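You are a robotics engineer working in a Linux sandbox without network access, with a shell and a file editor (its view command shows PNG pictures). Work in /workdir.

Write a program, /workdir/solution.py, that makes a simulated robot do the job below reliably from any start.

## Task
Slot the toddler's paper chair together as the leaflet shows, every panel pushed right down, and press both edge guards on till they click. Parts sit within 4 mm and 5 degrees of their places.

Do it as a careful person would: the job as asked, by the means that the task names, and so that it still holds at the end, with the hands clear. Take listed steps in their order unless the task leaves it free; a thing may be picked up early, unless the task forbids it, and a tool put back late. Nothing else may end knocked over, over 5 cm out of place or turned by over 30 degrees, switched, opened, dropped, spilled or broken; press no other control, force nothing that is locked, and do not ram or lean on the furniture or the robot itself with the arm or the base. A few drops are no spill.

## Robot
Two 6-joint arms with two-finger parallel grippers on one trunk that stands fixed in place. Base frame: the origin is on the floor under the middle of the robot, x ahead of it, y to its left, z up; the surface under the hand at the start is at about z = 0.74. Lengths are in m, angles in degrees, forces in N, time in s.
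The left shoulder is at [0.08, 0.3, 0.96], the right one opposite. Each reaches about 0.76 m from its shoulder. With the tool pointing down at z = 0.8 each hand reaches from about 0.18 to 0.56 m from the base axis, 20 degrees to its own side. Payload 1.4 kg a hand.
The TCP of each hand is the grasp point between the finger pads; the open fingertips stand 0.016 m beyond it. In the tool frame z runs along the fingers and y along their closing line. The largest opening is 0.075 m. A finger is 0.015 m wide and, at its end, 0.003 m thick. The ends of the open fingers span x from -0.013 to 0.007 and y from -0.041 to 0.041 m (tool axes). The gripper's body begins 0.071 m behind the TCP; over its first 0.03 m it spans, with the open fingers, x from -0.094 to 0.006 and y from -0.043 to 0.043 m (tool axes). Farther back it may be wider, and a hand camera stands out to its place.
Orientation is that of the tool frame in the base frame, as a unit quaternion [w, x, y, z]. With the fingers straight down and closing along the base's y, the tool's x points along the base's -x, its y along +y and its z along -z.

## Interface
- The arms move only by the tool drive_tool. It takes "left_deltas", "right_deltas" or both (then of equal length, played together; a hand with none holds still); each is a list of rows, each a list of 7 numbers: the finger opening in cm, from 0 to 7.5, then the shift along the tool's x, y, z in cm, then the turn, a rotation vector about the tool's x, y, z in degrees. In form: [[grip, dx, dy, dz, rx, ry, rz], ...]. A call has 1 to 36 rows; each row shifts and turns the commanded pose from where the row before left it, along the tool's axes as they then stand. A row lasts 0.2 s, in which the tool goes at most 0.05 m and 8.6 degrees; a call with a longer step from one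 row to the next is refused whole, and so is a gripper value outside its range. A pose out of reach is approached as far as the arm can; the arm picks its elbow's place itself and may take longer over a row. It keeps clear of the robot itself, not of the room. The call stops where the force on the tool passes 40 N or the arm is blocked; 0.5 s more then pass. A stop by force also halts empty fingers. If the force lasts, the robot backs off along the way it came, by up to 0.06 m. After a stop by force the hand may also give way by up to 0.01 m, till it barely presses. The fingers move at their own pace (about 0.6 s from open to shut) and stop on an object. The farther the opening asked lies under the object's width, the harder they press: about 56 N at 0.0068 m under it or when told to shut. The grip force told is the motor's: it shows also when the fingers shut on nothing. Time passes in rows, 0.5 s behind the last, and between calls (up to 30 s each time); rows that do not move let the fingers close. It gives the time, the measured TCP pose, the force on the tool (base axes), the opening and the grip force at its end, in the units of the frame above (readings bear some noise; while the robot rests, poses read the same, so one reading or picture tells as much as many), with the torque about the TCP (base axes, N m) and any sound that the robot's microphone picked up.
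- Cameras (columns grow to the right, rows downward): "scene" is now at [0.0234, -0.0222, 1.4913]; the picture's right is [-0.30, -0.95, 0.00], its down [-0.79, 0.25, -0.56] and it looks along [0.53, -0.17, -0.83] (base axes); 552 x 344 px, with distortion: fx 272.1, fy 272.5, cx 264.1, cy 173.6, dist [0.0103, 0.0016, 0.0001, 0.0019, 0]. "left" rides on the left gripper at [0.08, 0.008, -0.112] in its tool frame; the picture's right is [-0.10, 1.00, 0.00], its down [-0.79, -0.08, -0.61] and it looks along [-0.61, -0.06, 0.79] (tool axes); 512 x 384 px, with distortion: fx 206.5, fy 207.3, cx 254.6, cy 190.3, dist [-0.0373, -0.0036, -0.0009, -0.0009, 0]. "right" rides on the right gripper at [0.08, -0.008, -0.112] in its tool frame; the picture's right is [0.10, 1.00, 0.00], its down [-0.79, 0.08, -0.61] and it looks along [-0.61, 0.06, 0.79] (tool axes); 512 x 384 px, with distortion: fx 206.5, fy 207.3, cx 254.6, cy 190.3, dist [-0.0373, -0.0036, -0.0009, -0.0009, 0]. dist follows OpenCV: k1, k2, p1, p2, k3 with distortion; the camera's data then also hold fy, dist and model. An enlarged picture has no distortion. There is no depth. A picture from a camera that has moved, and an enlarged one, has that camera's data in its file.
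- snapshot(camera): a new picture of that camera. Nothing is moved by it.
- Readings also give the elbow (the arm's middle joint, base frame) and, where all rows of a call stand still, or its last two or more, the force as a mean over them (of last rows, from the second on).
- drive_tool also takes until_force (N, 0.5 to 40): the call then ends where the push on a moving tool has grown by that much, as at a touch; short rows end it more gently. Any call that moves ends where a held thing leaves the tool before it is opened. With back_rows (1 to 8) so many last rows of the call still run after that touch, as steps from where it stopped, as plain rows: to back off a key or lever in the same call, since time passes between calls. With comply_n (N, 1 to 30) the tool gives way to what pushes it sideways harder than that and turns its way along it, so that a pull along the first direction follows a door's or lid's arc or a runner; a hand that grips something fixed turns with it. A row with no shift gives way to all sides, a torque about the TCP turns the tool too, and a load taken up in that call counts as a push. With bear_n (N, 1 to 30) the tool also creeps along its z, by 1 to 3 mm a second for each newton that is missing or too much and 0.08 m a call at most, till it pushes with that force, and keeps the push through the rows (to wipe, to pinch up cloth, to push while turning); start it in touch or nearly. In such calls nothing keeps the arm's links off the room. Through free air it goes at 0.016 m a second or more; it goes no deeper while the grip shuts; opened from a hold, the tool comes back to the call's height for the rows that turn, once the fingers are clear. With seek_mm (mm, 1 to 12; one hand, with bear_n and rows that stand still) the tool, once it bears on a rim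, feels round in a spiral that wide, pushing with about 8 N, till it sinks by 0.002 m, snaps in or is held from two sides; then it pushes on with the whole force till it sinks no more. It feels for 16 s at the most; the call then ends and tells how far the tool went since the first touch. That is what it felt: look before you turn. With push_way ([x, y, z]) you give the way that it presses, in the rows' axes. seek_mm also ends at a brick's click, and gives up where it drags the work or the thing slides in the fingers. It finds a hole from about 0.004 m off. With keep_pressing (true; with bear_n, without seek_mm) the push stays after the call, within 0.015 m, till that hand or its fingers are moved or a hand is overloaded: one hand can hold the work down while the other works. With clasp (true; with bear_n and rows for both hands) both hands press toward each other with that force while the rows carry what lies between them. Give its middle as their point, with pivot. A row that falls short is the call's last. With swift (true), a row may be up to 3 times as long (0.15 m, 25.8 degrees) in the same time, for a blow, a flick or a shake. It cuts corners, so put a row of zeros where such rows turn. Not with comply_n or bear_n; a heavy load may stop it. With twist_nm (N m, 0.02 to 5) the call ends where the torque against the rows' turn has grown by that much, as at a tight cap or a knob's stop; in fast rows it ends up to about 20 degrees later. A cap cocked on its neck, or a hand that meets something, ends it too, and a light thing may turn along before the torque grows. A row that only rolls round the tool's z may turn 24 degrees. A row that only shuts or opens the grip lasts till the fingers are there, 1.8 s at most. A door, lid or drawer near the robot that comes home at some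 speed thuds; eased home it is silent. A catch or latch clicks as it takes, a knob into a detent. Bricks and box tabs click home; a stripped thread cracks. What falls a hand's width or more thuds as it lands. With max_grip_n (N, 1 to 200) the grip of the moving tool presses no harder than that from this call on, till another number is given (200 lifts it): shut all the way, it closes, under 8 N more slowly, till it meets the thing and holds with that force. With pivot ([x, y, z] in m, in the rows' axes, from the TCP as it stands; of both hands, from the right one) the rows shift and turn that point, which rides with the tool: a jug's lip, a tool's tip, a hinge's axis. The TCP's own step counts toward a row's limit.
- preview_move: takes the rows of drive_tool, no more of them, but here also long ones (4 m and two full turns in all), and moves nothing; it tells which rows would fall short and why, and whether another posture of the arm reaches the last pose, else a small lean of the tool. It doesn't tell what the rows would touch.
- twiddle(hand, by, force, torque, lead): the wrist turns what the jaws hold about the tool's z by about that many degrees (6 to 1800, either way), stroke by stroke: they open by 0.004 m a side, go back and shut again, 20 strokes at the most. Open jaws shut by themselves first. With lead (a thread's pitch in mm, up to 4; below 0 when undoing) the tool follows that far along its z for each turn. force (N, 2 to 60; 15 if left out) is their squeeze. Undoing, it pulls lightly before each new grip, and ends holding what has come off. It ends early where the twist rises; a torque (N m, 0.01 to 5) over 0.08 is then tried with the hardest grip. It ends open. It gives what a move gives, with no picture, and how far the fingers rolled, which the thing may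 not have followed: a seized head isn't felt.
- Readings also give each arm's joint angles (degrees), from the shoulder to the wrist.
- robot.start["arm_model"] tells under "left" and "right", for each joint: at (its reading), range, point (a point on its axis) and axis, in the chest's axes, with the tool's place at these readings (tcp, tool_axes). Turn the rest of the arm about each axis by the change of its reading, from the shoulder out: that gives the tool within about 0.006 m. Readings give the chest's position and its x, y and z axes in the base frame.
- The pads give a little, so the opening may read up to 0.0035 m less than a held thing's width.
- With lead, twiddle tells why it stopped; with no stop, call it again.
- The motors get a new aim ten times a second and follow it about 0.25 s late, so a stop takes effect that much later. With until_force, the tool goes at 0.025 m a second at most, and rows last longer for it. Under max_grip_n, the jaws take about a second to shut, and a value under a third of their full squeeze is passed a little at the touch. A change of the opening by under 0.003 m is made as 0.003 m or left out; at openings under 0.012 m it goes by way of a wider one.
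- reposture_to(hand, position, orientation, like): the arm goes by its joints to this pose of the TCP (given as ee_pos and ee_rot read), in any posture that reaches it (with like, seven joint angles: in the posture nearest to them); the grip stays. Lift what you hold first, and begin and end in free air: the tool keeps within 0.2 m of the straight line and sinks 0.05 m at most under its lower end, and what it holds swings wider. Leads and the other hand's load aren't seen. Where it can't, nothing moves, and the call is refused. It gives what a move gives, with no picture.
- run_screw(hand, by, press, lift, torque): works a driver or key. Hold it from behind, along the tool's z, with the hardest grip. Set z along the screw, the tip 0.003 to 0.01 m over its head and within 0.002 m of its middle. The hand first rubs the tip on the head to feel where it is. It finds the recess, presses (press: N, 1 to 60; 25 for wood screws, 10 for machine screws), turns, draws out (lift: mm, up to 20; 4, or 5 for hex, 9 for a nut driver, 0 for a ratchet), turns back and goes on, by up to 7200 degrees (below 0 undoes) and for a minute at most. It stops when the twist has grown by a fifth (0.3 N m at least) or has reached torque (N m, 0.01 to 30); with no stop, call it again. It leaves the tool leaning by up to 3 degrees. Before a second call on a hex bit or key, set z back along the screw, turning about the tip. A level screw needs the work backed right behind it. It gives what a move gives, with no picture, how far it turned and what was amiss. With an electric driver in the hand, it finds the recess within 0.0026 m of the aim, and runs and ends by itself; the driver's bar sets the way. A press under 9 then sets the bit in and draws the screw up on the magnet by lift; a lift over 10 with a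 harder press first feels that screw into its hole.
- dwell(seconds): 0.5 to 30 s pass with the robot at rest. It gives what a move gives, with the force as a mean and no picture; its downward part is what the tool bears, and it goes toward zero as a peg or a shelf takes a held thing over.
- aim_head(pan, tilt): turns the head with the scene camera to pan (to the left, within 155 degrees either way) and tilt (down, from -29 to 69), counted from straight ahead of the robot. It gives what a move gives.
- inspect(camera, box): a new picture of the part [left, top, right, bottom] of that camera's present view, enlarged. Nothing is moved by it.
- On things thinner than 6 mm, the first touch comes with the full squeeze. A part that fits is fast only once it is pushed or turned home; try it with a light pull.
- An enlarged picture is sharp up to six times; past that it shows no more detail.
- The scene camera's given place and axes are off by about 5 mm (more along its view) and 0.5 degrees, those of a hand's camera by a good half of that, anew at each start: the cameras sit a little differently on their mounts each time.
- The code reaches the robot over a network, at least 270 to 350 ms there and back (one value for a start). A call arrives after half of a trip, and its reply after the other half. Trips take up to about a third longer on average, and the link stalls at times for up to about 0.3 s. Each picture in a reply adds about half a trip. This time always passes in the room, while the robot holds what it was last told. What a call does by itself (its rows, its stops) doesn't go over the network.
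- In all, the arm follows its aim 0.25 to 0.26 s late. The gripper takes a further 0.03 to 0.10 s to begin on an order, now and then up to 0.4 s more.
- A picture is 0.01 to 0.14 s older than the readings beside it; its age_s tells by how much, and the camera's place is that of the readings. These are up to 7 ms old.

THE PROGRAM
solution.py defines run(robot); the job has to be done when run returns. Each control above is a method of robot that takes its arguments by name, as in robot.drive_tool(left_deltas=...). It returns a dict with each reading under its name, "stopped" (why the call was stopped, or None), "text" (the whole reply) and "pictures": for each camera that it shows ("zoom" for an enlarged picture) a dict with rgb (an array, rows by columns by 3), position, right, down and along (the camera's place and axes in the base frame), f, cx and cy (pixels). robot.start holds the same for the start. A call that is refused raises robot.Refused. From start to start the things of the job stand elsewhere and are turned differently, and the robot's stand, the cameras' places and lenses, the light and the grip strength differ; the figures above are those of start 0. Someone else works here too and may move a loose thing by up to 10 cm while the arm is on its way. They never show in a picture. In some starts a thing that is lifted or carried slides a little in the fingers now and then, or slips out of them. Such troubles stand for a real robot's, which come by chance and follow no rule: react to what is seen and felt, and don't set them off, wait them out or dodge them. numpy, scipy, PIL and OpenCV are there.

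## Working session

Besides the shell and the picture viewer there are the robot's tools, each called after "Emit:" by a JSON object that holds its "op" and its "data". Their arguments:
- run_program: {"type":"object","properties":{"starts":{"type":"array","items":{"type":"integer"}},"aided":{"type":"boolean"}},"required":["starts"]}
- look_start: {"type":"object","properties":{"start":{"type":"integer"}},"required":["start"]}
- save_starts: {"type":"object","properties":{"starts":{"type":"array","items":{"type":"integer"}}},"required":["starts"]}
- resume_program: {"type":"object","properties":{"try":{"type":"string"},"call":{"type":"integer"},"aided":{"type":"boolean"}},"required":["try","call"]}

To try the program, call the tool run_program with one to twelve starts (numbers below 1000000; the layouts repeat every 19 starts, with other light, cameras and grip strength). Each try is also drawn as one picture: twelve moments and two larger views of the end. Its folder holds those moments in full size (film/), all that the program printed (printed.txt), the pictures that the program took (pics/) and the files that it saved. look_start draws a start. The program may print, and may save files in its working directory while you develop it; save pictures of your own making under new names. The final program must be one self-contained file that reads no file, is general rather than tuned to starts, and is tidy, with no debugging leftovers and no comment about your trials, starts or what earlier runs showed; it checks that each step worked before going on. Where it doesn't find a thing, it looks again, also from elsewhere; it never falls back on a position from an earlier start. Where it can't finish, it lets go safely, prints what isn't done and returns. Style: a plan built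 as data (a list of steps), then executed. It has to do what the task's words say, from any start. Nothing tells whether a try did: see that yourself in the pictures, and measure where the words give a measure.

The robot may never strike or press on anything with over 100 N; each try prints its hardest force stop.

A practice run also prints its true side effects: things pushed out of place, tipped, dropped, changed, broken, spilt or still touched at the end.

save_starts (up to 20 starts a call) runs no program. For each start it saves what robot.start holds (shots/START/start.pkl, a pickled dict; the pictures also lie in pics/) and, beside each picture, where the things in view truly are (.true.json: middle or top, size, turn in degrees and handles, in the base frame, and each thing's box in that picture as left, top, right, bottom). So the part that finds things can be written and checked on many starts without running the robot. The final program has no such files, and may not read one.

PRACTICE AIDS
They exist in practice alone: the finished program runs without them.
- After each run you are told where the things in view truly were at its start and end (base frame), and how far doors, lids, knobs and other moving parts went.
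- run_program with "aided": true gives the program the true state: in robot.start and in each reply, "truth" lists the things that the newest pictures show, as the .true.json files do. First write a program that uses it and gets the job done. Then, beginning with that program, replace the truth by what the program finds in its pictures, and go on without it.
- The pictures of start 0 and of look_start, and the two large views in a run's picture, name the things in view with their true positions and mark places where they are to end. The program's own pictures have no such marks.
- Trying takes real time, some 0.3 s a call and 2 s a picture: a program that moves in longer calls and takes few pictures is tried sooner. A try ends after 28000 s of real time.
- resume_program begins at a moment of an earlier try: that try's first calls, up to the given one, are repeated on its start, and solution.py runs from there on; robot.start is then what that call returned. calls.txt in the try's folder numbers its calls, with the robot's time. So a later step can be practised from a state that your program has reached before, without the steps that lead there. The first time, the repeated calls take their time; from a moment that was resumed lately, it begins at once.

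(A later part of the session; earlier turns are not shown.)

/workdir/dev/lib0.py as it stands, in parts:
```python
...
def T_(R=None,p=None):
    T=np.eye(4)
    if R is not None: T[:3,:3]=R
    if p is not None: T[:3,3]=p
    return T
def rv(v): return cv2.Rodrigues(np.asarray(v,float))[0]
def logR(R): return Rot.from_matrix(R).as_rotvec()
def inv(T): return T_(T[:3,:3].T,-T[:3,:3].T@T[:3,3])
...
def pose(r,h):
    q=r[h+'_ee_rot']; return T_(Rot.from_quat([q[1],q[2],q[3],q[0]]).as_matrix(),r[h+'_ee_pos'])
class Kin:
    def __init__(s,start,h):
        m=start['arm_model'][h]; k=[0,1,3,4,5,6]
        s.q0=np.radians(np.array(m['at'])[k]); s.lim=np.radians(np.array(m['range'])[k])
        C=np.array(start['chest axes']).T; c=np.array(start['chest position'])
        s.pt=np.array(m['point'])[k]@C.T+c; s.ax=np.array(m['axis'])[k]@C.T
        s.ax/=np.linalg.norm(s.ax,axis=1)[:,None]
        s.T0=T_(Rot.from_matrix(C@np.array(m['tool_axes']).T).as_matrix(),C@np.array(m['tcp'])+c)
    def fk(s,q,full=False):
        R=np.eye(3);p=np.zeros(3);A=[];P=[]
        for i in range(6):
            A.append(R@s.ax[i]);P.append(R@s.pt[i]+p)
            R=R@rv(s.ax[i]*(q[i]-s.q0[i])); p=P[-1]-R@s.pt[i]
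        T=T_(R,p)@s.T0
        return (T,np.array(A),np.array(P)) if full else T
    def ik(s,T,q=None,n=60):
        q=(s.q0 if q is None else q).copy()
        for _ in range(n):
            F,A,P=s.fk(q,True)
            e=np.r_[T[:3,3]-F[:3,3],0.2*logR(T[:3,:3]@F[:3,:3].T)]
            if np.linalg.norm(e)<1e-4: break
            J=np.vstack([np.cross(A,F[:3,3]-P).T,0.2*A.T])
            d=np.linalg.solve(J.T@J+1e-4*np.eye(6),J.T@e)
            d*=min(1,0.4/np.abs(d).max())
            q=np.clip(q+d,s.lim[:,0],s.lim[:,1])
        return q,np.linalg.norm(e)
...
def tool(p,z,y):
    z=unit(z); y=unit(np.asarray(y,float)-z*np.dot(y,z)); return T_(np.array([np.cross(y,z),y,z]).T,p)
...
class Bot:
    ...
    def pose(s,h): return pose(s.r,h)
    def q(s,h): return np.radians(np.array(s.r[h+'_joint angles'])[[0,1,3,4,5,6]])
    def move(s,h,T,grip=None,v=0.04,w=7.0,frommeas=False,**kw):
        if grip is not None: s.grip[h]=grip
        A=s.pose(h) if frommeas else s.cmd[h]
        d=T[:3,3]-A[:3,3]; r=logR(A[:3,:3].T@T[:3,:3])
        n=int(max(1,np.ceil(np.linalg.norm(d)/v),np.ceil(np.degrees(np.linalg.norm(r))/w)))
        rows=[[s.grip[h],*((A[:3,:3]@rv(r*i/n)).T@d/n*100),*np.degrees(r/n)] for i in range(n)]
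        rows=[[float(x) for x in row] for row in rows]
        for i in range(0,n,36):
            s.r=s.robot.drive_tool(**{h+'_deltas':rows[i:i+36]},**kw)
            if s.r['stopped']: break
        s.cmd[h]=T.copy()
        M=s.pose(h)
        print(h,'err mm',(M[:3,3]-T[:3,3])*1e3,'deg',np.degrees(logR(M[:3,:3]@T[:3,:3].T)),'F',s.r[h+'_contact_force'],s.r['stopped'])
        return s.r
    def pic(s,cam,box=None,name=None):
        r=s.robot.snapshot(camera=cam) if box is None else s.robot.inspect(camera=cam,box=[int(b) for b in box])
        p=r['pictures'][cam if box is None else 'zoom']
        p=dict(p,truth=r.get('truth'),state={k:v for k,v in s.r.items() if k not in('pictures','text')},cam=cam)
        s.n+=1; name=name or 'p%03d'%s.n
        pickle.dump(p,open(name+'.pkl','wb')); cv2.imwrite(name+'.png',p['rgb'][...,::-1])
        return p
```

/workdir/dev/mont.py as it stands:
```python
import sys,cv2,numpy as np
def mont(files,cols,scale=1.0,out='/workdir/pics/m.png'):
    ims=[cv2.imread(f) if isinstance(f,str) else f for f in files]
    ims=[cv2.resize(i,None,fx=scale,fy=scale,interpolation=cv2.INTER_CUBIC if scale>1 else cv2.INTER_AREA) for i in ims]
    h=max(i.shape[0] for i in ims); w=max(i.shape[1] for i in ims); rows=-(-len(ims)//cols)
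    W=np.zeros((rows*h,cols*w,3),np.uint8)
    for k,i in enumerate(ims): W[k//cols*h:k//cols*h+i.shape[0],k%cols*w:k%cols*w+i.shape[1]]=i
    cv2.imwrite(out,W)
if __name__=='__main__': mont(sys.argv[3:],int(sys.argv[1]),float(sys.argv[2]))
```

```bash
cd /workdir && cat > dev/e3.py <<'EOF'
def run(robot):
    b=Bot(robot)
    th=robot.start['truth']
    for h in('left','right'):
        T=b.cmd[h].copy(); T[2,3]+=0.1; b.move(h,T)
    b.move('right',tool([0.36,-0.25,0.98],[0,1,-0.2],[0,0,1]))
    b.move('right',tool([0.36,-0.2,0.92],[0,1,-0.2],[0,0,1]))
    b.pic('right',name='s1')
    b.pic('right',[150,0,350,150],name='s1z')
    b.move('right',tool([0.40,-0.25,0.97],[0.25,1,-0.1],[0,0,1]))
    b.pic('right',name='s2')
    b.pic('right',[130,0,370,180],name='s2z')
    b.move('right',tool([0.48,-0.18,0.99],[0.3,1,-0.1],[0,0,1]))
    b.pic('right',name='s3')
    b.pic('right',[130,0,370,180],name='s3z')
    b.move('right',tool([0.36,-0.25,0.99],[0.2,1,0],[0,0,1]))
    b.move('right',tool([0.32,0.05,0.97],[0.2,1,0],[0,0,1]))
    for name,idx,off in(('slotted cross bar',0,0.03),('seat rib',0,0.0),('back slat',2,0.0)):
        t=[t for t in th if t['name']==name][idx]
        a=np.radians(t['yaw']); u=np.array([np.cos(a),np.sin(a),0]); n=np.array([-u[1],u[0],0])
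        p=np.array(t['centre'])+u*off; p[2]=t['foot_top_z'][1]-0.008
        b.move('left',tool(p+[0,0,0.12],[0,0,-1],n),grip=2.6)
        b.move('left',tool(p+[0,0,0.04],[0,0,-1],n))
        b.pic('left',name=name[-3:]+'_pre')
        b.move('left',tool(p,[0,0,-1],n),v=0.01)
        b.move('left',tool(p,[0,0,-1],n),grip=0)
        print(b.r['left_opening'],b.r['left_gripper_force'])
        b.move('left',tool(p+[0,0,0.14],[0,0,-1],n),v=0.02)
        b.move('left',tool([0.37+off,0.3,1.0],[0,0,-1],[0.4,1,0]))
        b.pic('left',name=name[-3:]+'_held')
        q=b.pic('right',name=name[-3:]+'_r')
        print([t for t in q['truth'] if t['name']==name])
        b.pic('right',[136,0,376,180],name=name[-3:]+'_rz')
        b.pic('right',[200,0,320,90],name=name[-3:]+'_rz1')
        b.pic('right',[200,80,320,170],name=name[-3:]+'_rz2')
        b.move('left',tool(p+[0,0,0.14],[0,0,-1],n))
        b.move('left',tool(p+[0,0,0.002],[0,0,-1],n),v=0.02)
        b.move('left',b.cmd['left'],grip=2.6)
        b.move('left',tool(p+[0,0,0.12],[0,0,-1],n))
EOF
cat dev/lib0.py dev/e3.py > solution.py
```

```text
(no output)
```

Emit:
{"op": "run_program", "data": {"starts": [8], "aided": true}}

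```text
start 8: the program ran to its end; ended at 73 s after 62 calls; force stops 0; side effects: tc frame is still touched; picture: runs/005_start8/film.png
truly, at the start (base frame, m): toddler chair frame middle [0.421, 0.05, 0.912], turned -86.0 degrees; slotted cross bar middle [0.384, 0.282, 0.794], turned 2.0 degrees; slotted cross bar middle [0.385, 0.248, 0.794], turned 2.0 degrees; seat rib middle [0.419, 0.386, 0.784], turned 2.0 degrees; seat rib middle [0.421, 0.352, 0.784], turned 2.0 degrees; seat rib middle [0.422, 0.318, 0.784], turned 2.0 degrees; back slat middle [0.376, 0.452, 0.775], turned 2.0 degrees; back slat middle [0.378, 0.418, 0.775], turned 2.0 degrees; back slat middle [0.375, 0.486, 0.775], turned 2.0 degrees; seat channel middle [0.391, -0.141, 0.775], turned 3.0 degrees; seat channel middle [0.395, -0.213, 0.775], turned 3.0 degrees; seat channel middle [0.399, -0.285, 0.775], turned 3.0 degrees; seat channel middle [0.403, -0.357, 0.775], turned 3.0 degrees; edge guard middle [0.26, 0.375, 0.757], turned -88.0 degrees; edge guard middle [0.262, 0.327, 0.757], turned -88.0 degrees; seat board middle [0.397, -0.249, 0.744], turned -87.0 degrees
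truly, at the end (base frame, m): toddler chair frame middle [0.429, 0.143, 0.912], turned -88.0 degrees; slotted cross bar middle [0.386, 0.326, 0.794], turned 3.0 degrees; slotted cross bar middle [0.388, 0.288, 0.794], turned 3.0 degrees; seat rib middle [0.421, 0.426, 0.784], turned 3.0 degrees; seat rib middle [0.423, 0.392, 0.784], turned 3.0 degrees; seat rib middle [0.424, 0.359, 0.784], turned 3.0 degrees; back slat middle [0.378, 0.492, 0.775], turned 3.0 degrees; back slat middle [0.38, 0.458, 0.775], turned 3.0 degrees; back slat middle [0.376, 0.526, 0.775], turned 3.0 degrees; seat channel middle [0.391, -0.141, 0.775], turned 3.0 degrees; seat channel middle [0.395, -0.213, 0.775], turned 3.0 degrees; seat channel middle [0.399, -0.285, 0.775], turned 3.0 degrees; seat channel middle [0.403, -0.357, 0.775], turned 3.0 degrees; edge guard middle [0.261, 0.41, 0.757], turned -87.0 degrees; edge guard middle [0.264, 0.362, 0.757], turned -87.0 degrees; panel stand middle [0.382, 0.408, 0.752], turned -87.0 degrees
2] F [1.5, 0.6, 1.3] None
left err mm [ 1.  -7.9 67.3] deg [-0.7063 -5.778  20.6247] F [0.0, -0.4, 1.3] None
left err mm [ 2.8 -9.7 65.8] deg [-0.7099 -5.5439 20.3788] F [0.0, 0.7, -0.6] None
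left err mm [  1.9 -10.4  64.2] deg [-0.9402 -5.5471 20.491 ] F [0.4, -0.9, 0.6] None
0.0 40.6
left err mm [-12.  -11.8  63.3] deg [-0.9441 -5.3163 20.6047] F [-1.4, -0.7, -1.4] None
left err mm [26.1 25.2 35.9] deg [-1.9225 -5.07   32.4571] F [-0.6, -0.2, 0.2] None
[{'name': 'seat rib', 'centre': [0.421, 0.426, 0.784], 'size': [0.216, 0.006, 0.07], 'yaw': 3.0, 'tilt': 0, 'foot_top_z': [0.749, 0.819]}, {'name': 'seat rib', 'centre': [0.423, 0.392, 0.784], 'size': [0.216, 0.006, 0.07], 'yaw': 3.0, 'tilt': 0, 'foot_top_z': [0.749, 0.819]}, {'name': 'seat rib', 'centre': [0.424, 0.359, 0.784], 'size': [0.216, 0.006, 0.07], 'yaw': 3.0, 'tilt': 0, 'foot_top_z': [0.749, 0.819]}]
left err mm [-21.9  39.7  38.2] deg [-1.6478 -5.4921 32.2296] F [-1.1, 0.3, 0.7] None
left err mm [-8.1 40.1 40.2] deg [-1.6433 -5.723  32.3371] F [-1.0, 0.3, 0.1] None
left err mm [-7.8 39.4 38.9] deg [-1.5233 -5.9542 32.2256] F [0.9, 0.6, 0.1] None
left err mm [-19.   36.2  35.3] deg [-1.6509 -5.2568 32.5602] F [-1.0, -0.1, -0.3] None
left err mm [-64.9  -0.9  25.6] deg [-1.5345 -5.2537 32.6699] F [0.8, 0.3, -0.4] None
left err mm [-57.2   2.3  30.2] deg [-1.2904 -5.9478 32.4453] F [1.3, 0.4, 0.9] None
left err mm [-53.4   0.7  28.3] deg [-1.4089 -5.835  32.3366] F [0.2, 0.0, 1.0] None
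left err mm [-53.1   0.5  28.3] deg [-1.5226 -5.9518 32.4447] F [-0.3, -0.2, 0.0] None
0.0 41.0
left err mm [-68.3   0.4  25.1] deg [-1.6509 -5.2568 32.5602] F [0.1, -0.5, -1.4] None
left err mm [27.1 25.8 37. ] deg [-2.1022 -5.3896 32.2256] F [-2.2, 0.2, -1.1] None
[{'name': 'back slat', 'centre': [0.378, 0.492, 0.775], 'size': [0.292, 0.006, 0.052], 'yaw': 3.0, 'tilt': 0, 'foot_top_z': [0.749, 0.801]}, {'name': 'back slat', 'centre': [0.38, 0.458, 0.775], 'size': [0.292, 0.006, 0.052], 'yaw': 3.0, 'tilt': 0, 'foot_top_z': [0.749, 0.801]}, {'name': 'back slat', 'centre': [0.376, 0.526, 0.775], 'size': [0.292, 0.006, 0.052], 'yaw': 3.0, 'tilt': 0, 'foot_top_z': [0.749, 0.801]}]
left err mm [-67.2   0.3  29.2] deg [-1.4083 -5.8326 32.5556] F [1.7, 0.1, 0.7] None
left err mm [-53.   -0.1  30.2] deg [-1.5295 -5.6062 32.2289] F [0.2, -0.2, 1.5] None
left err mm [-53.1   0.3  29.4] deg [-1.4092 -5.8362 32.227 ] F [-0.1, 0.2, 0.4] None
left err mm [-65.7  -1.6  24.8] deg [-1.7691 -5.1428 32.5608] F [-1.4, 0.5, -1.0] None
```

```bash
cd /workdir/runs/005_start8; head -22 printed.txt | cut -c1-200; python3 ../../dev/mont.py 3 1 s1.png s1z.png s2.png s2z.png s3.png s3z.png bar_pre.png bar_held.png bar_r.png
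```

```text
left err mm [ 0.3 -0.9 -2.8] deg [0.0002 0.2292 0.0005] F [-0.6, 0.3, -0.4] None
right err mm [-1.8  0.  -1.5] deg [0.0003 0.3437 0.    ] F [-1.9, 0.2, -0.4] None
right err mm [  8.3 -10.4  -1.1] deg [-20.1804  -0.1941  -0.308 ] F [0.2, 0.7, -0.7] None
right err mm [  9.  -37.1 -15.2] deg [-20.1242  -0.4455  -0.3652] F [0.4, 0.3, 0.8] None
right err mm [  8.1 -14.8  -4.3] deg [-20.3787   0.2714   0.0066] F [-1.0, 0.4, -0.3] None
right err mm [  6.2 -12.1 -21.2] deg [-19.7255  -0.0447  -0.0225] F [-1.7, -0.4, 0.5] None
right err mm [ 9.2 -8.5 -0.4] deg [-20.0828  -0.3032  -0.5559] F [1.3, -0.9, 0.5] None
right err mm [ 27.7 -31.6 -70.7] deg [-15.3103  -5.1874  -2.628 ] F [0.3, -5.8, 8.2] None
left err mm [ 0.7183 -0.847   1.9   ] deg [ 0.2311 -0.1106  0.0624] F [0.6, -0.5, -0.1] None
left err mm [ 5.6183  0.053  72.9   ] deg [ 0.028  -1.6036  0.177 ] F [-0.4, -0.3, 0.5] stopped in row 2 (left hand): the arm was blocked; the commanded pose is now the measured one
left err mm [16.5183 -1.747  99.    ] deg [-0.3546 -5.9714  0.0665] F [-4.1, 1.0, 13.0] None
left err mm [17.4183 -9.047  98.6   ] deg [-1.1514 -6.3295 -1.195 ] F [-3.3, -2.3, 11.6] None
0.0 36.7
left err mm [ 0.8183 -1.847  31.9   ] deg [-0.4462 -0.6953 -0.0521] F [-0.5, 0.1, 0.1] None
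left err mm [ 12.9 -16.3   4.5] deg [-0.6486 -0.931  20.6549] F [0.9, -0.1, 1.0] None
[{'name': 'slotted cross bar', 'centre': [0.386, 0.325, 0.794], 'size': [0.292, 0.006, 0.09], 'yaw': 3.0, 'tilt': 6, 'foot_top_z': [0.749, 0.839]}, {'name': 'slotted cross bar', 'centre': [0.388, 0.28
left err mm [17.1183 -7.847   8.6   ] deg [-0.2042 -1.5013 20.3715] F [-0.4, -1.2, 0.0] None
left err mm [34.5183 -7.147  99.    ] deg [-1.1705 -5.551  20.4908] F [-0.2, -0.5, 0.0] stopped in row 5 (left hand): the arm was blocked; the commanded pose is now the measured one
left err mm [34.1183 -4.347  98.8   ] deg [-0.9408 -5.551  20.7383] F [-0.6, 0.0, -0.1] None
left err mm [24.1183 -5.447  67.2   ] deg [-0.8297 -5.3189 20.7397] F [-0.7, 0.4, -0.4] None
left err mm [ -9.5 -10.7  61.7] deg [-0.7178 -5.0823 20.6062] F [1.5, 0.6, 1.3] None
left err mm [ 1.  -7.9 67.3] deg [-0.7063 -5.778  20.6247] F [0.0, -0.4, 1.3] None
```

View /workdir/pics/m.png

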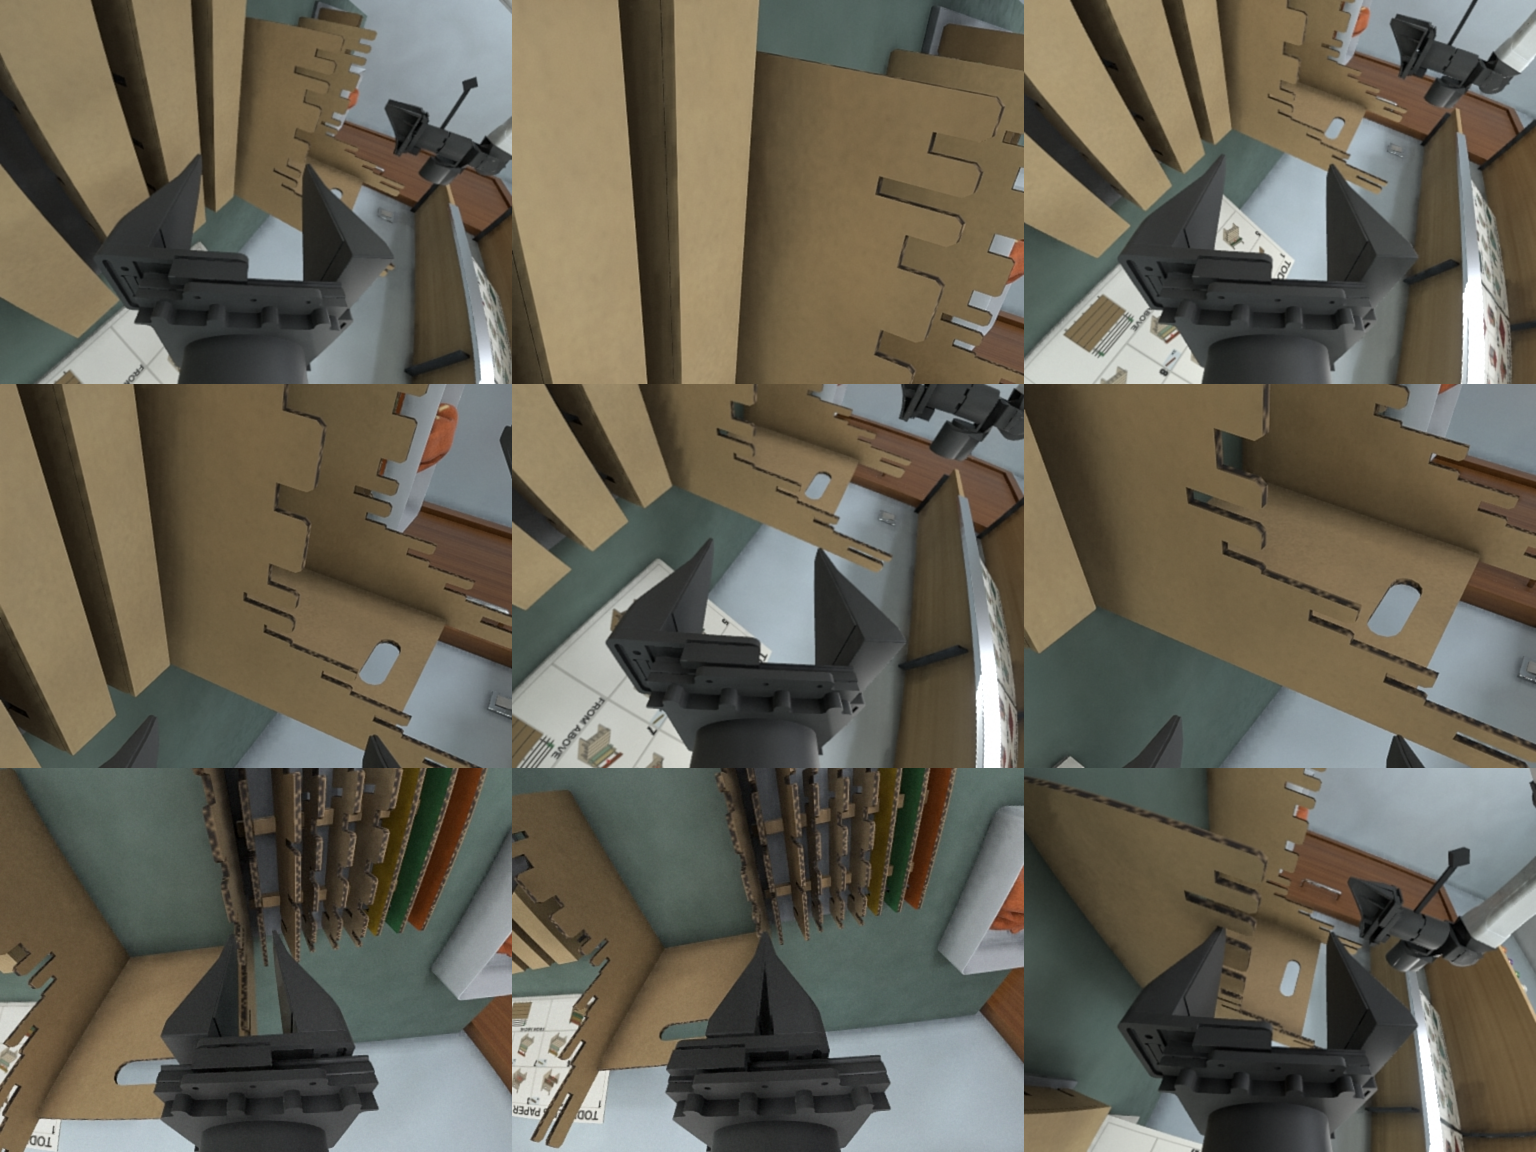

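```bash
cd /workdir && python3 - <<'EOF'
import re
s=open('dev/lib0.py').read()
i=s.index('    def ik(s,T'); j=s.index('CAM={')
s=s[:i]+'''    def ik(s,T):
        """analytic; returns joint angles and margin (deg) to limits"""
        sg=s.sg
        W=T[:3,3]-T[:3,:3]@[0.044,0,0.166]
        az=np.arctan2(W[1]-s.pt[0][1],W[0]-s.pt[0][0]); e=np.array([np.cos(az),np.sin(az),0]); n=np.array([-e[1],e[0],0])
        z=T[:3,2]; ph=np.arctan2(z@e,z[2])%(2*np.pi); l=np.sin(ph)*e+np.cos(ph)*np.array([0,0,1])
        yaw=np.arcsin(np.clip(z@n,-1,1)); a6=np.cross(l,n)
        y0=np.cross(z,-a6); roll=np.arctan2(T[:3,0]@y0,T[:3,0]@-a6)
        P=W-0.074*l-s.pt[0]; r=P@e-0.02; h=P[2]+s.pt[0][2]-s.pt[1][2]; d=np.hypot(r,h)
        L1,L2=0.264,0.2523
        c=(d*d-L1*L1-L2*L2)/(2*L1*L2); el=np.arccos(np.clip(c,-1,1))
        q2=np.arctan2(r,h)-np.arctan2(L2*np.sin(el),L1+L2*np.cos(el)); q4=el+np.radians(-13.76+2*13.76*0)
        q4=el+np.radians(13.76)
        q=np.array([-sg*az,q2,q4,ph-q2-q4,np.pi/2+sg*yaw,-sg*roll])
        m=np.degrees(np.minimum(q-s.lim[:,0],s.lim[:,1]-q).min())
        return q,min(m,(L1+L2-d)*1000)
'''+s[j:]
s=s.replace("m=start['arm_model'][h];","s.sg=1 if h=='left' else -1; m=start['arm_model'][h];")
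open('dev/lib0.py','w').write(s)
EOF
cat > dev/t1.py <<'EOF'
import sys; sys.path.insert(0,'/workdir/dev')
from lib0 import *
s=pickle.load(open('/workdir/shots/8/start.pkl','rb'))
for h in('left','right'):
    K=Kin(s,h)
    for i in range(5):
        q=K.q0+np.random.uniform(-.5,.5,6)*(i>0); print(np.degrees(q),np.degrees(K.ik(K.fk(q))[0]-q))
EOF
python3 dev/t1.py
```

```text
[-0.05 27.09 93.1  60.11 90.24 -0.14] [-0.0023  0.009   0.0608 -0.0666 -0.0046 -0.0034]
[ 16.6938  27.2316 119.4104  62.4871  94.2762   8.19  ] [-0.0073  0.0108  0.0646 -0.0724 -0.0018 -0.0076]
[-10.5371   2.3169  67.791   86.7584  88.7911  14.7332] [-0.0005 -0.0348  0.1245 -0.0864 -0.0041 -0.0016]
[-14.9013  10.6666  94.647   38.272   92.6496  16.546 ] [-0.0044  0.0359  0.0184 -0.0511 -0.0062 -0.0049]
[-17.2989  52.9149 114.6919  71.2385  79.8257  -3.1229] [ 0.0101 -0.0024  0.0734 -0.0689 -0.0146  0.0036]
[-0.2  27.24 93.03 60.65 90.03 -0.11] [ 0.0045  0.0164  0.0364 -0.056  -0.0046  0.0007]
[ 10.7375  45.1887 102.6294  54.7884  99.1453 -26.1114] [ 0.0046  0.0213  0.0322 -0.0567 -0.0043  0.0008]
[ 26.5195  32.4049 117.8051  82.205   89.516   12.7052] [ 0.0007 -0.0005  0.0632 -0.0662 -0.001  -0.0014]
[-16.9863  24.5148  78.1655  54.3661  75.3266 -14.8873] [ 0.017   0.0206  0.0204 -0.047  -0.      0.0126]
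[ 5.9907 14.2259 69.5744 64.6341 82.4339 23.7076] [ 0.0044  0.0095  0.0412 -0.0543 -0.005   0.0007]
```

```bash
cd /workdir && python3 - <<'EOF'
s=open('dev/lib0.py').read()
i=s.index('    def move(s,h'); j=s.index('    def pic(s')
s=s[:i]+'''    def play(s,h,Ts,quiet=False,**kw):
        A=s.cmd[h]; rows=[]
        for B in Ts:
            D=inv(A)@B; rows.append([float(x) for x in(s.grip[h],*(D[:3,3]*100),*np.degrees(logR(D[:3,:3])))]); A=B
        for i in range(0,len(rows),36):
            s.r=s.robot.drive_tool(**{h+'_deltas':rows[i:i+36]},**kw)
            if s.r['stopped']: break
        T=Ts[-1]; M=s.pose(h); s.cmd[h]=M if s.r['stopped'] else T.copy()
        extra=[l for l in s.r['text'].split('\\n') if not l.startswith(('left_','right_','chest','head','clock'))]
        if not quiet: print(h,'err mm',((M[:3,3]-T[:3,3])*1e3).round(1),'deg',np.degrees(logR(M[:3,:3]@T[:3,:3].T)).round(1),'F',s.r[h+'_contact_force'],extra)
        return s.r
    def move(s,h,T,grip=None,v=0.04,w=7.0,**kw):
        if grip is not None: s.grip[h]=grip
        A=s.cmd[h]; d=T[:3,3]-A[:3,3]; r=logR(A[:3,:3].T@T[:3,:3])
        n=int(max(1,np.ceil(np.linalg.norm(d)/v),np.ceil(np.degrees(np.linalg.norm(r))/w)))
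        Ts=[T_(A[:3,:3]@rv(r*i/n),A[:3,3]+d*i/n) for i in range(1,n+1)]
        assert min(s.K[h].ik(B)[1] for B in Ts)>0,('unreachable',[np.degrees(s.K[h].ik(B)[0]) for B in Ts])
        return s.play(h,Ts,**kw)
    def jmove(s,h,T,grip=None,**kw):
        if grip is not None: s.grip[h]=grip
        K=s.K[h]; q0=K.ik(s.cmd[h])[0]; q1,m=K.ik(T); assert m>0,('unreachable',np.degrees(q1),m)
        for n in range(1,200):
            Ts=[K.fk(q0+(q1-q0)*i/n) for i in range(1,n)]+[T]
            D=[inv(a)@b for a,b in zip([s.cmd[h]]+Ts,Ts)]
            if max(np.linalg.norm(d[:3,3]) for d in D)<0.04 and max(np.linalg.norm(logR(d[:3,:3])) for d in D)<0.13 and np.abs(q1-q0).max()/n<0.15: break
        return s.play(h,Ts,**kw)
'''+s[j:]
s=s.replace("s.n=0\n","s.n=0; s.K={h:Kin(s.r,h) for h in('left','right')}\n")
open('dev/lib0.py','w').write(s)
s=open('dev/e3.py').read()
s='''def run(robot):
    b=Bot(robot); t0=time.time()
    th=robot.start['truth']
    for h in('left','right'):
        T=b.cmd[h].copy(); T[2,3]+=0.1; b.move(h,T)
    b.jmove('right',tool([0.36,-0.3,0.98],[0.3,1,-0.2],[0,0,1]))
    b.jmove('right',tool([0.36,-0.2,0.90],[0.1,1,-0.1],[0,0,1]))
    b.pic('right',name='s1')
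    b.pic('right',[150,0,350,150],name='s1z')
    b.jmove('right',tool([0.45,-0.18,0.90],[0.2,1,-0.1],[0,0,1]))
    b.pic('right',[150,0,350,150],name='s2z')
    b.jmove('right',tool([0.53,-0.16,0.93],[0.3,1,0],[0,0,1]))
    b.pic('right',[150,0,350,150],name='s3z')
    b.jmove('right',tool([0.55,-0.16,1.02],[0.3,1,0],[0,0,1]))
    b.pic('right',[150,0,350,150],name='s4z')
    b.jmove('right',tool([0.33,-0.2,1.02],[0.2,1,0],[0,0,1]))
    b.move('right',tool([0.32,0.05,1.0],[0.2,1,0],[0,0,1]))
'''+s[s.index("    for name,idx"):].replace("[0.37+off,0.3,1.0]","[0.37+off,0.3,0.99]")+'''    print('real',time.time()-t0)
    T=b.cmd['left'].copy()
    for ax in range(3):
        for st in (0.001,-0.001):
            o=[]
            for i in range(8):
                T[ax,3]+=st; b.move('left',T,quiet=True); o.append((b.pose('left')[ax,3]-T[ax,3])*1e3)
            print(ax,st,np.array(o))
    print('real',time.time()-t0)
'''
open('dev/e3.py','w').write(s)
EOF
cat dev/lib0.py dev/e3.py > solution.py
```

```text
(no output)
```

Emit:
{"op": "run_program", "data": {"starts": [8], "aided": true}}

```text
start 8: the program crashed; ended at 3 s after 2 calls; force stops 0; side effects: none; picture: runs/006_start8/film.png
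truly, at the start (base frame, m): toddler chair frame middle [0.421, 0.05, 0.912], turned -86.0 degrees; slotted cross bar middle [0.384, 0.282, 0.794], turned 2.0 degrees; slotted cross bar middle [0.385, 0.248, 0.794], turned 2.0 degrees; seat rib middle [0.419, 0.386, 0.784], turned 2.0 degrees; seat rib middle [0.421, 0.352, 0.784], turned 2.0 degrees; seat rib middle [0.422, 0.318, 0.784], turned 2.0 degrees; back slat middle [0.376, 0.452, 0.775], turned 2.0 degrees; back slat middle [0.378, 0.418, 0.775], turned 2.0 degrees; back slat middle [0.375, 0.486, 0.775], turned 2.0 degrees; seat channel middle [0.391, -0.141, 0.775], turned 3.0 degrees; seat channel middle [0.395, -0.213, 0.775], turned 3.0 degrees; seat channel middle [0.399, -0.285, 0.775], turned 3.0 degrees; seat channel middle [0.403, -0.357, 0.775], turned 3.0 degrees; edge guard middle [0.26, 0.375, 0.757], turned -88.0 degrees; edge guard middle [0.262, 0.327, 0.757], turned -88.0 degrees; seat board middle [0.397, -0.249, 0.744], turned -87.0 degrees
truly, at the end (base frame, m): toddler chair frame middle [0.421, 0.05, 0.912], turned -86.0 degrees; slotted cross bar middle [0.384, 0.282, 0.794], turned 2.0 degrees; slotted cross bar middle [0.385, 0.248, 0.794], turned 2.0 degrees; seat rib middle [0.419, 0.386, 0.784], turned 2.0 degrees; seat rib middle [0.421, 0.352, 0.784], turned 2.0 degrees; seat rib middle [0.422, 0.318, 0.784], turned 2.0 degrees; back slat middle [0.376, 0.452, 0.775], turned 2.0 degrees; back slat middle [0.378, 0.418, 0.775], turned 2.0 degrees; back slat middle [0.375, 0.486, 0.775], turned 2.0 degrees; seat channel middle [0.391, -0.141, 0.775], turned 3.0 degrees; seat channel middle [0.395, -0.213, 0.775], turned 3.0 degrees; seat channel middle [0.399, -0.285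, 0.775], turned 3.0 degrees; seat channel middle [0.403, -0.357, 0.775], turned 3.0 degrees; edge guard middle [0.26, 0.375, 0.757], turned -88.0 degrees; edge guard middle [0.262, 0.327, 0.757], turned -88.0 degrees; seat board middle [0.397, -0.249, 0.744], turned -87.0 degrees
left err mm [-0.4 -1.1 -3. ] deg [0.  0.3 0. ] F [0.0, 0.3, -0.5] ["left joints allow a turn about the tool's z of: [120.0, -120.0]"]
right err mm [-1.8 -0.9 -2. ] deg [-0.   0.3 -0.2] F [-1.9, 0.4, -0.5] ["right joints allow a turn about the tool's z of: [120.0, -120.0]"]
Traceback (most recent call last):
  File "solution.py", line 99, in run
    b.jmove('right',tool([0.36,-0.3,0.98],[0.3,1,-0.2],[0,0,1]))
    ~~~~~~~^^^^^^^^^^^^^^^^^^^^^^^^^^^^^^^^^^^^^^^^^^^^^^^^^^^^^
  File "solution.py", line 81, in jmove
    K=s.K[h]; q0=K.ik(s.cmd[h])[0]; q1,m=K.ik(T); assert m>0,('unreachable',np.degrees(q1),m)
                                                         ^^^
AssertionError: ('unreachable', array([-29.7623,  35.3086,  95.8902,  98.5184,  16.9174, -50.9625]), np.float64(-10.518439974102737))
```

```bash
cd /workdir && cat > dev/mock.py <<'EOF'
import sys,os,pickle,json,runpy,numpy as np
sys.path.insert(0,'/workdir/dev')
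from lib0 import *
class Mock:
    class Refused(Exception): pass
    def __init__(s,n):
        s.start=pickle.load(open(f'/workdir/shots/{n}/start.pkl','rb'))
        s.start['truth']=json.load(open(f'/workdir/shots/{n}/pics/000_scene.true.json'))['things']
        s.start['pictures']['zoom']=s.start['pictures']['scene']
        s.r=dict(s.start); s.T={h:pose(s.r,h) for h in('left','right')}
    def drive_tool(s,left_deltas=(),right_deltas=(),**k):
        s.r=dict(s.r,text='')
        for h,rows in(('left',left_deltas),('right',right_deltas)):
            for r in rows:
                assert np.linalg.norm(r[1:4])<=5 and np.linalg.norm(r[4:])<=8.6
                s.T[h]=s.T[h]@T_(rv(np.radians(r[4:])),np.array(r[1:4])/100)
            q=Rot.from_matrix(s.T[h][:3,:3]).as_quat(); s.r[h+'_ee_pos']=s.T[h][:3,3].copy(); s.r[h+'_ee_rot']=[q[3],*q[:3]]
        return s.r
    def __getattr__(s,n): return lambda **k:s.r
os.makedirs('/tmp/mock',exist_ok=True); os.chdir('/tmp/mock')
runpy.run_path('/workdir/solution.py')['run'](Mock(int(sys.argv[1])))
print('mock ok')
EOF
sed -i "s/tool(\[0.36,-0.3,0.98\],\[0.3,1,-0.2\],\[0,0,1\])/tool([0.40,-0.25,0.98],[0.4,1,-0.1],[0,0,1])/" dev/e3.py; cat dev/lib0.py dev/e3.py > solution.py; python3 dev/mock.py 8 2>&1 | tail -4 | cut -c1-400
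```

```text
  File "/workdir/solution.py", line 81, in jmove
    K=s.K[h]; q0=K.ik(s.cmd[h])[0]; q1,m=K.ik(T); assert m>0,('unreachable',np.degrees(q1),m)
                                                         ^^^
AssertionError: ('unreachable', array([-14.2826,  33.9537, 108.8378, 127.2085,   2.9727, -90.    ]), np.float64(-39.20852705676171))
```

```bash
cd /workdir && cat > dev/t1.py <<'EOF'
import sys; sys.path.insert(0,'/workdir/dev')
from lib0 import *
s=pickle.load(open('/workdir/shots/8/start.pkl','rb'))
K=Kin(s,'right')
for p in ([0.40,-0.25,0.98],[0.36,-0.2,0.90],[0.45,-0.18,0.9],[0.53,-0.16,0.93],[0.55,-0.16,1.02],[0.33,-0.2,1.02],[0.32,0.05,1.0],[0.32,-0.1,1.0]):
    o=[]
    for zx in (0,0.1,0.2,0.3,0.4,0.5,0.6):
        for zz in(0,-0.2):
            q,m=K.ik(tool(p,[zx,1,zz],[0,0,1]))
            if m>3:o.append((zx,zz,int(np.degrees(q[5]))))
    print(p,o)
EOF
python3 dev/t1.py
```

```text
[0.4, -0.25, 0.98] [(0.3, -0.2, -14), (0.4, -0.2, 8), (0.5, 0, 90), (0.5, -0.2, 30), (0.6, 0, 90), (0.6, -0.2, 45)]
[0.36, -0.2, 0.9] [(0, -0.2, -42), (0.1, -0.2, -27), (0.2, -0.2, -5), (0.3, -0.2, 18), (0.4, -0.2, 38), (0.5, -0.2, 51), (0.6, -0.2, 61)]
[0.45, -0.18, 0.9] [(0, -0.2, -26), (0.1, -0.2, -3), (0.2, -0.2, 21), (0.3, 0, 90), (0.3, -0.2, 41), (0.4, 0, 90), (0.4, -0.2, 54), (0.5, -0.2, 63), (0.6, -0.2, 69)]
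[0.53, -0.16, 0.93] [(0.1, -0.2, 13), (0.2, 0, 90), (0.2, -0.2, 35), (0.3, 0, 90), (0.3, -0.2, 51), (0.4, 0, 90), (0.4, -0.2, 61), (0.5, 0, 90), (0.5, -0.2, 67), (0.6, 0, 90), (0.6, -0.2, 72)]
[0.55, -0.16, 1.02] [(0.1, -0.2, 14), (0.2, 0, 90), (0.2, -0.2, 36), (0.3, 0, 90), (0.3, -0.2, 51), (0.4, 0, 90), (0.4, -0.2, 61), (0.5, 0, 90), (0.5, -0.2, 67), (0.6, 0, 90), (0.6, -0.2, 72)]
[0.33, -0.2, 1.02] [(0.2, -0.2, -12), (0.3, -0.2, 11), (0.4, 0, 90), (0.4, -0.2, 32), (0.5, 0, 90), (0.5, -0.2, 47), (0.6, 0, 90), (0.6, -0.2, 58)]
[0.32, 0.05, 1.0] [(0, 0, 90), (0, -0.2, 72), (0.1, 0, 90), (0.1, -0.2, 76), (0.2, 0, 90), (0.2, -0.2, 79), (0.3, 0, 90), (0.3, -0.2, 81), (0.4, 0, 90), (0.4, -0.2, 83), (0.5, 0, 90), (0.5, -0.2, 85), (0.6, 0, 90), (0.6, -0.2, 86)]
[0.32, -0.1, 1.0] [(0, 0, 90), (0, -0.2, 31), (0.1, 0, 90), (0.1, -0.2, 48), (0.2, 0, 90), (0.2, -0.2, 59), (0.3, 0, 90), (0.3, -0.2, 66), (0.4, 0, 90), (0.4, -0.2, 72), (0.5, 0, 90), (0.5, -0.2, 75), (0.6, 0, 90), (0.6, -0.2, 78)]
```

```bash
cd /workdir && python3 - <<'EOF'
s=open('dev/e3.py').read()
s=s.replace("[0.4,1,-0.1]","[0.4,1,-0.2]").replace("[0.36,-0.2,0.90],[0.1,1,-0.1]","[0.36,-0.2,0.90],[0.1,1,-0.2]").replace("[0.2,1,-0.1]","[0.2,1,-0.2]").replace("tool([0.33,-0.2,1.02],[0.2,1,0]","tool([0.33,-0.2,1.02],[0.4,1,0]").replace("b.move('right',tool([0.32,0.05,1.0]","b.jmove('right',tool([0.32,0.05,1.0]")
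s=s.replace("print([t for t in q['truth'] if t['name']==name])","pass")
open('dev/e3.py','w').write(s)
EOF
cat dev/lib0.py dev/e3.py > solution.py; python3 dev/mock.py 8 2>&1 | tail -2 | cut -c1-400
```

```text
real 0.2725534439086914
mock ok
```

Emit:
{"op": "run_program", "data": {"starts": [8], "aided": true}}

```text
start 8: the program ran to its end; ended at 130 s after 110 calls; force stops 0; side effects: none; picture: runs/007_start8/film.png
truly, at the start (base frame, m): toddler chair frame middle [0.421, 0.05, 0.912], turned -86.0 degrees; slotted cross bar middle [0.384, 0.282, 0.794], turned 2.0 degrees; slotted cross bar middle [0.385, 0.248, 0.794], turned 2.0 degrees; seat rib middle [0.419, 0.386, 0.784], turned 2.0 degrees; seat rib middle [0.421, 0.352, 0.784], turned 2.0 degrees; seat rib middle [0.422, 0.318, 0.784], turned 2.0 degrees; back slat middle [0.376, 0.452, 0.775], turned 2.0 degrees; back slat middle [0.378, 0.418, 0.775], turned 2.0 degrees; back slat middle [0.375, 0.486, 0.775], turned 2.0 degrees; seat channel middle [0.391, -0.141, 0.775], turned 3.0 degrees; seat channel middle [0.395, -0.213, 0.775], turned 3.0 degrees; seat channel middle [0.399, -0.285, 0.775], turned 3.0 degrees; seat channel middle [0.403, -0.357, 0.775], turned 3.0 degrees; edge guard middle [0.26, 0.375, 0.757], turned -88.0 degrees; edge guard middle [0.262, 0.327, 0.757], turned -88.0 degrees; seat board middle [0.397, -0.249, 0.744], turned -87.0 degrees
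truly, at the end (base frame, m): toddler chair frame middle [0.421, 0.05, 0.912], turned -86.0 degrees; slotted cross bar middle [0.387, 0.283, 0.794], turned 2.0 degrees; slotted cross bar middle [0.385, 0.248, 0.794], turned 2.0 degrees; seat rib middle [0.419, 0.386, 0.784], turned 2.0 degrees; seat rib middle [0.421, 0.352, 0.784], turned 2.0 degrees; seat rib middle [0.422, 0.318, 0.784], turned 2.0 degrees; back slat middle [0.377, 0.452, 0.775], turned 2.0 degrees; back slat middle [0.378, 0.418, 0.775], turned 2.0 degrees; back slat middle [0.374, 0.486, 0.775], turned 2.0 degrees; seat channel middle [0.391, -0.141, 0.775], turned 3.0 degrees; seat channel middle [0.395, -0.213, 0.775], turned 3.0 degrees; seat channel middle [0.399, -0.285, 0.775], turned 3.0 degrees; seat channel middle [0.403, -0.357, 0.775], turned 3.0 degrees; edge guard middle [0.26, 0.375, 0.757], turned -88.0 degrees; edge guard middle [0.261, 0.327, 0.757], turned -88.0 degrees; panel stand middle [0.38, 0.367, 0.752], turned -88.0 degrees
1] F [-2.6, -0.9, -1.0] ["left joints allow a turn about the tool's z of: [110.0, -130.0]"]
left err mm [3.7 0.  0.1] deg [-0.2 -0.1  0.4] F [1.9, -0.3, 0.5] ["left joints allow a turn about the tool's z of: [100.0, -140.0]"]
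left err mm [-2.5 -2.   1.1] deg [-0.   0.1  0.1] F [-2.4, -0.6, -0.7] ["left joints allow a turn about the tool's z of: [110.0, -130.0]"]
left err mm [ 0.9  0.  12.8] deg [ 0.1 -0.5  0.1] F [-0.6, 0.4, 6.3] ["left joints allow a turn about the tool's z of: [110.0, -130.0]"]
left err mm [ 0.4 -0.8 14. ] deg [ 0.1 -0.3  0.1] F [-1.3, 0.0, -0.3] ["left joints allow a turn about the tool's z of: [110.0, -130.0]"]
left err mm [-1.8 -1.5 -4. ] deg [-0.   0.3  0.1] F [0.7, -0.9, 0.0] ["left joints allow a turn about the tool's z of: [110.0, -130.0]"]
left err mm [-0.5 -0.4 -0.2] deg [0.3 0.  0.1] F [0.0, 0.0, -0.2] ["left joints allow a turn about the tool's z of: [90.0, -150.0]"]
left err mm [-1.1  1.7 -1. ] deg [ 0.5 -0.3  0.2] F [-0.8, -0.5, 0.3] ["left joints allow a turn about the tool's z of: [90.0, -150.0]"]
left err mm [0.3 1.2 2.2] deg [ 0.3 -0.2  0.1] F [0.5, 1.2, 0.6] ["left joints allow a turn about the tool's z of: [90.0, -150.0]"]
left err mm [ 0.4 -0.4  2. ] deg [ 0.  -0.3  0.3] F [0.1, 0.6, 1.2] ["left joints allow a turn about the tool's z of: [90.0, -150.0]"]
0.0052 52.4
left err mm [-0.2 -1.1 -2.9] deg [-0.2  0.3  0.2] F [1.1, 0.9, -0.6] ["left joints allow a turn about the tool's z of: [90.0, -150.0]"]
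left err mm [-0.7 -0.7 -3. ] deg [-0.3  0.1  0. ] F [-1.2, -0.9, -1.4] ["left joints allow a turn about the tool's z of: [100.0, -140.0]"]
left err mm [-2.7 -0.2 -0.2] deg [-0.1  0.1  0.1] F [-1.0, -0.7, -0.5] ["left joints allow a turn about the tool's z of: [90.0, -150.0]"]
left err mm [-0.1  1.1 14.8] deg [ 0.4 -0.5 -0.1] F [-0.6, -0.4, 9.0] ["left joints allow a turn about the tool's z of: [90.0, -150.0]"]
left err mm [ 0.9  1.1 15.8] deg [ 0.4 -0.6 -0.1] F [0.2, -0.3, -0.1] ["left joints allow a turn about the tool's z of: [90.0, -150.0]"]
left err mm [-0.8 -0.8 -0.8] deg [-0.   0.2  0.2] F [-1.4, -0.4, -0.8] ["left joints allow a turn about the tool's z of: [90.0, -150.0]"]
real 374.4735975265503
0 0.001 [-0.7 -1.3 -1.3 -1.2 -0.4 -1.  -0.5 -1.3]
0 -0.001 [-0.3  0.3  1.1 -0.2  0.4  0.2  0.3  0.3]
1 0.001 [-0.8 -0.8 -0.6 -1.4 -1.3 -1.  -1.  -0.8]
1 -0.001 [-0.1  0.4  1.1  1.9  1.6  0.9  0.8  1.2]
2 0.001 [-2.2 -3.2 -3.2 -2.9 -3.  -2.9 -3.8 -4.1]
2 -0.001 [-3.1 -2.1 -1.1 -1.8 -1.  -0.1  0.4  1.2]
real 496.6460003852844
```

```bash
cd /workdir/runs/007_start8; sed -n 9,24p printed.txt | cut -c1-100; python3 ../../dev/mont.py 4 0.9 s1z.png s2z.png s3z.png s4z.png bar_pre.png bar_held.png bar_r.png bar_rz.png rib_rz.png rib_rz1.png rib_rz2.png lat_rz.png
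```

```text
right err mm [-1.6  0.6 -0.3] deg [0.  0.2 0.2] F [-0.4, -1.4, 1.3] ["right joints allow a turn abou
left err mm [1.3 0.1 0.8] deg [ 0.1 -0.2 -0.2] F [-0.5, 0.8, 0.3] ["left joints allow a turn about t
left err mm [ 3.   0.3 -0.3] deg [ 0.1 -0.3 -0.1] F [2.2, 1.3, 0.1] ["left joints allow a turn about
left err mm [0.1 0.5 2. ] deg [ 0.2 -0.2 -0.1] F [-0.6, -0.5, 0.0] ["left joints allow a turn about 
left err mm [ 0.1 -0.8  1. ] deg [-0.1 -0.3  0.4] F [0.4, -0.7, 0.4] ["left joints allow a turn abou
0.005 52.8
left err mm [ 1.2 -2.3 -2.4] deg [-0.2  0.1  0.1] F [1.1, 0.3, 0.2] ["left joints allow a turn about
left err mm [ 1.3  0.7 -2.1] deg [0.  0.2 0.4] F [3.0, -0.1, 0.8] ["left joints allow a turn about t
left err mm [ 0.1 -0.6  0.5] deg [-0.1 -0.1 -0.1] F [-0.7, 0.3, -1.8] ["left joints allow a turn abo
left err mm [ 2.1 -0.8 13.8] deg [-0.1 -0.5 -0.1] F [1.5, -0.2, 8.7] ["left joints allow a turn abou
left err mm [ 1.4 -0.5 14.3] deg [ 0.  -0.5 -0.1] F [0.4, 0.1, 0.3] ["left joints allow a turn about
left err mm [-1.1  0.4 -2.8] deg [-0.   0.3  0.1] F [-1.0, -0.4, -1.0] ["left joints allow a turn ab
left err mm [-0.5  2.   1. ] deg [0.2 0.1 0.1] F [-2.5, -0.4, -1.0] ["left joints allow a turn about
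left err mm [1.6 1.9 0.8] deg [ 0.3 -0.2 -0.1] F [-0.2, 0.7, 1.4] ["left joints allow a turn about t
left err mm [1.2 1.3 2.6] deg [ 0.3 -0.2 -0.1] F [0.1, -0.4, 0.9] ["left joints allow a turn about t
left err mm [ 0.5 -1.2  0.9] deg [-0.2 -0.3 -0.1] F [-1.1, -0.5, 0.3] ["left joints allow a turn abo
```

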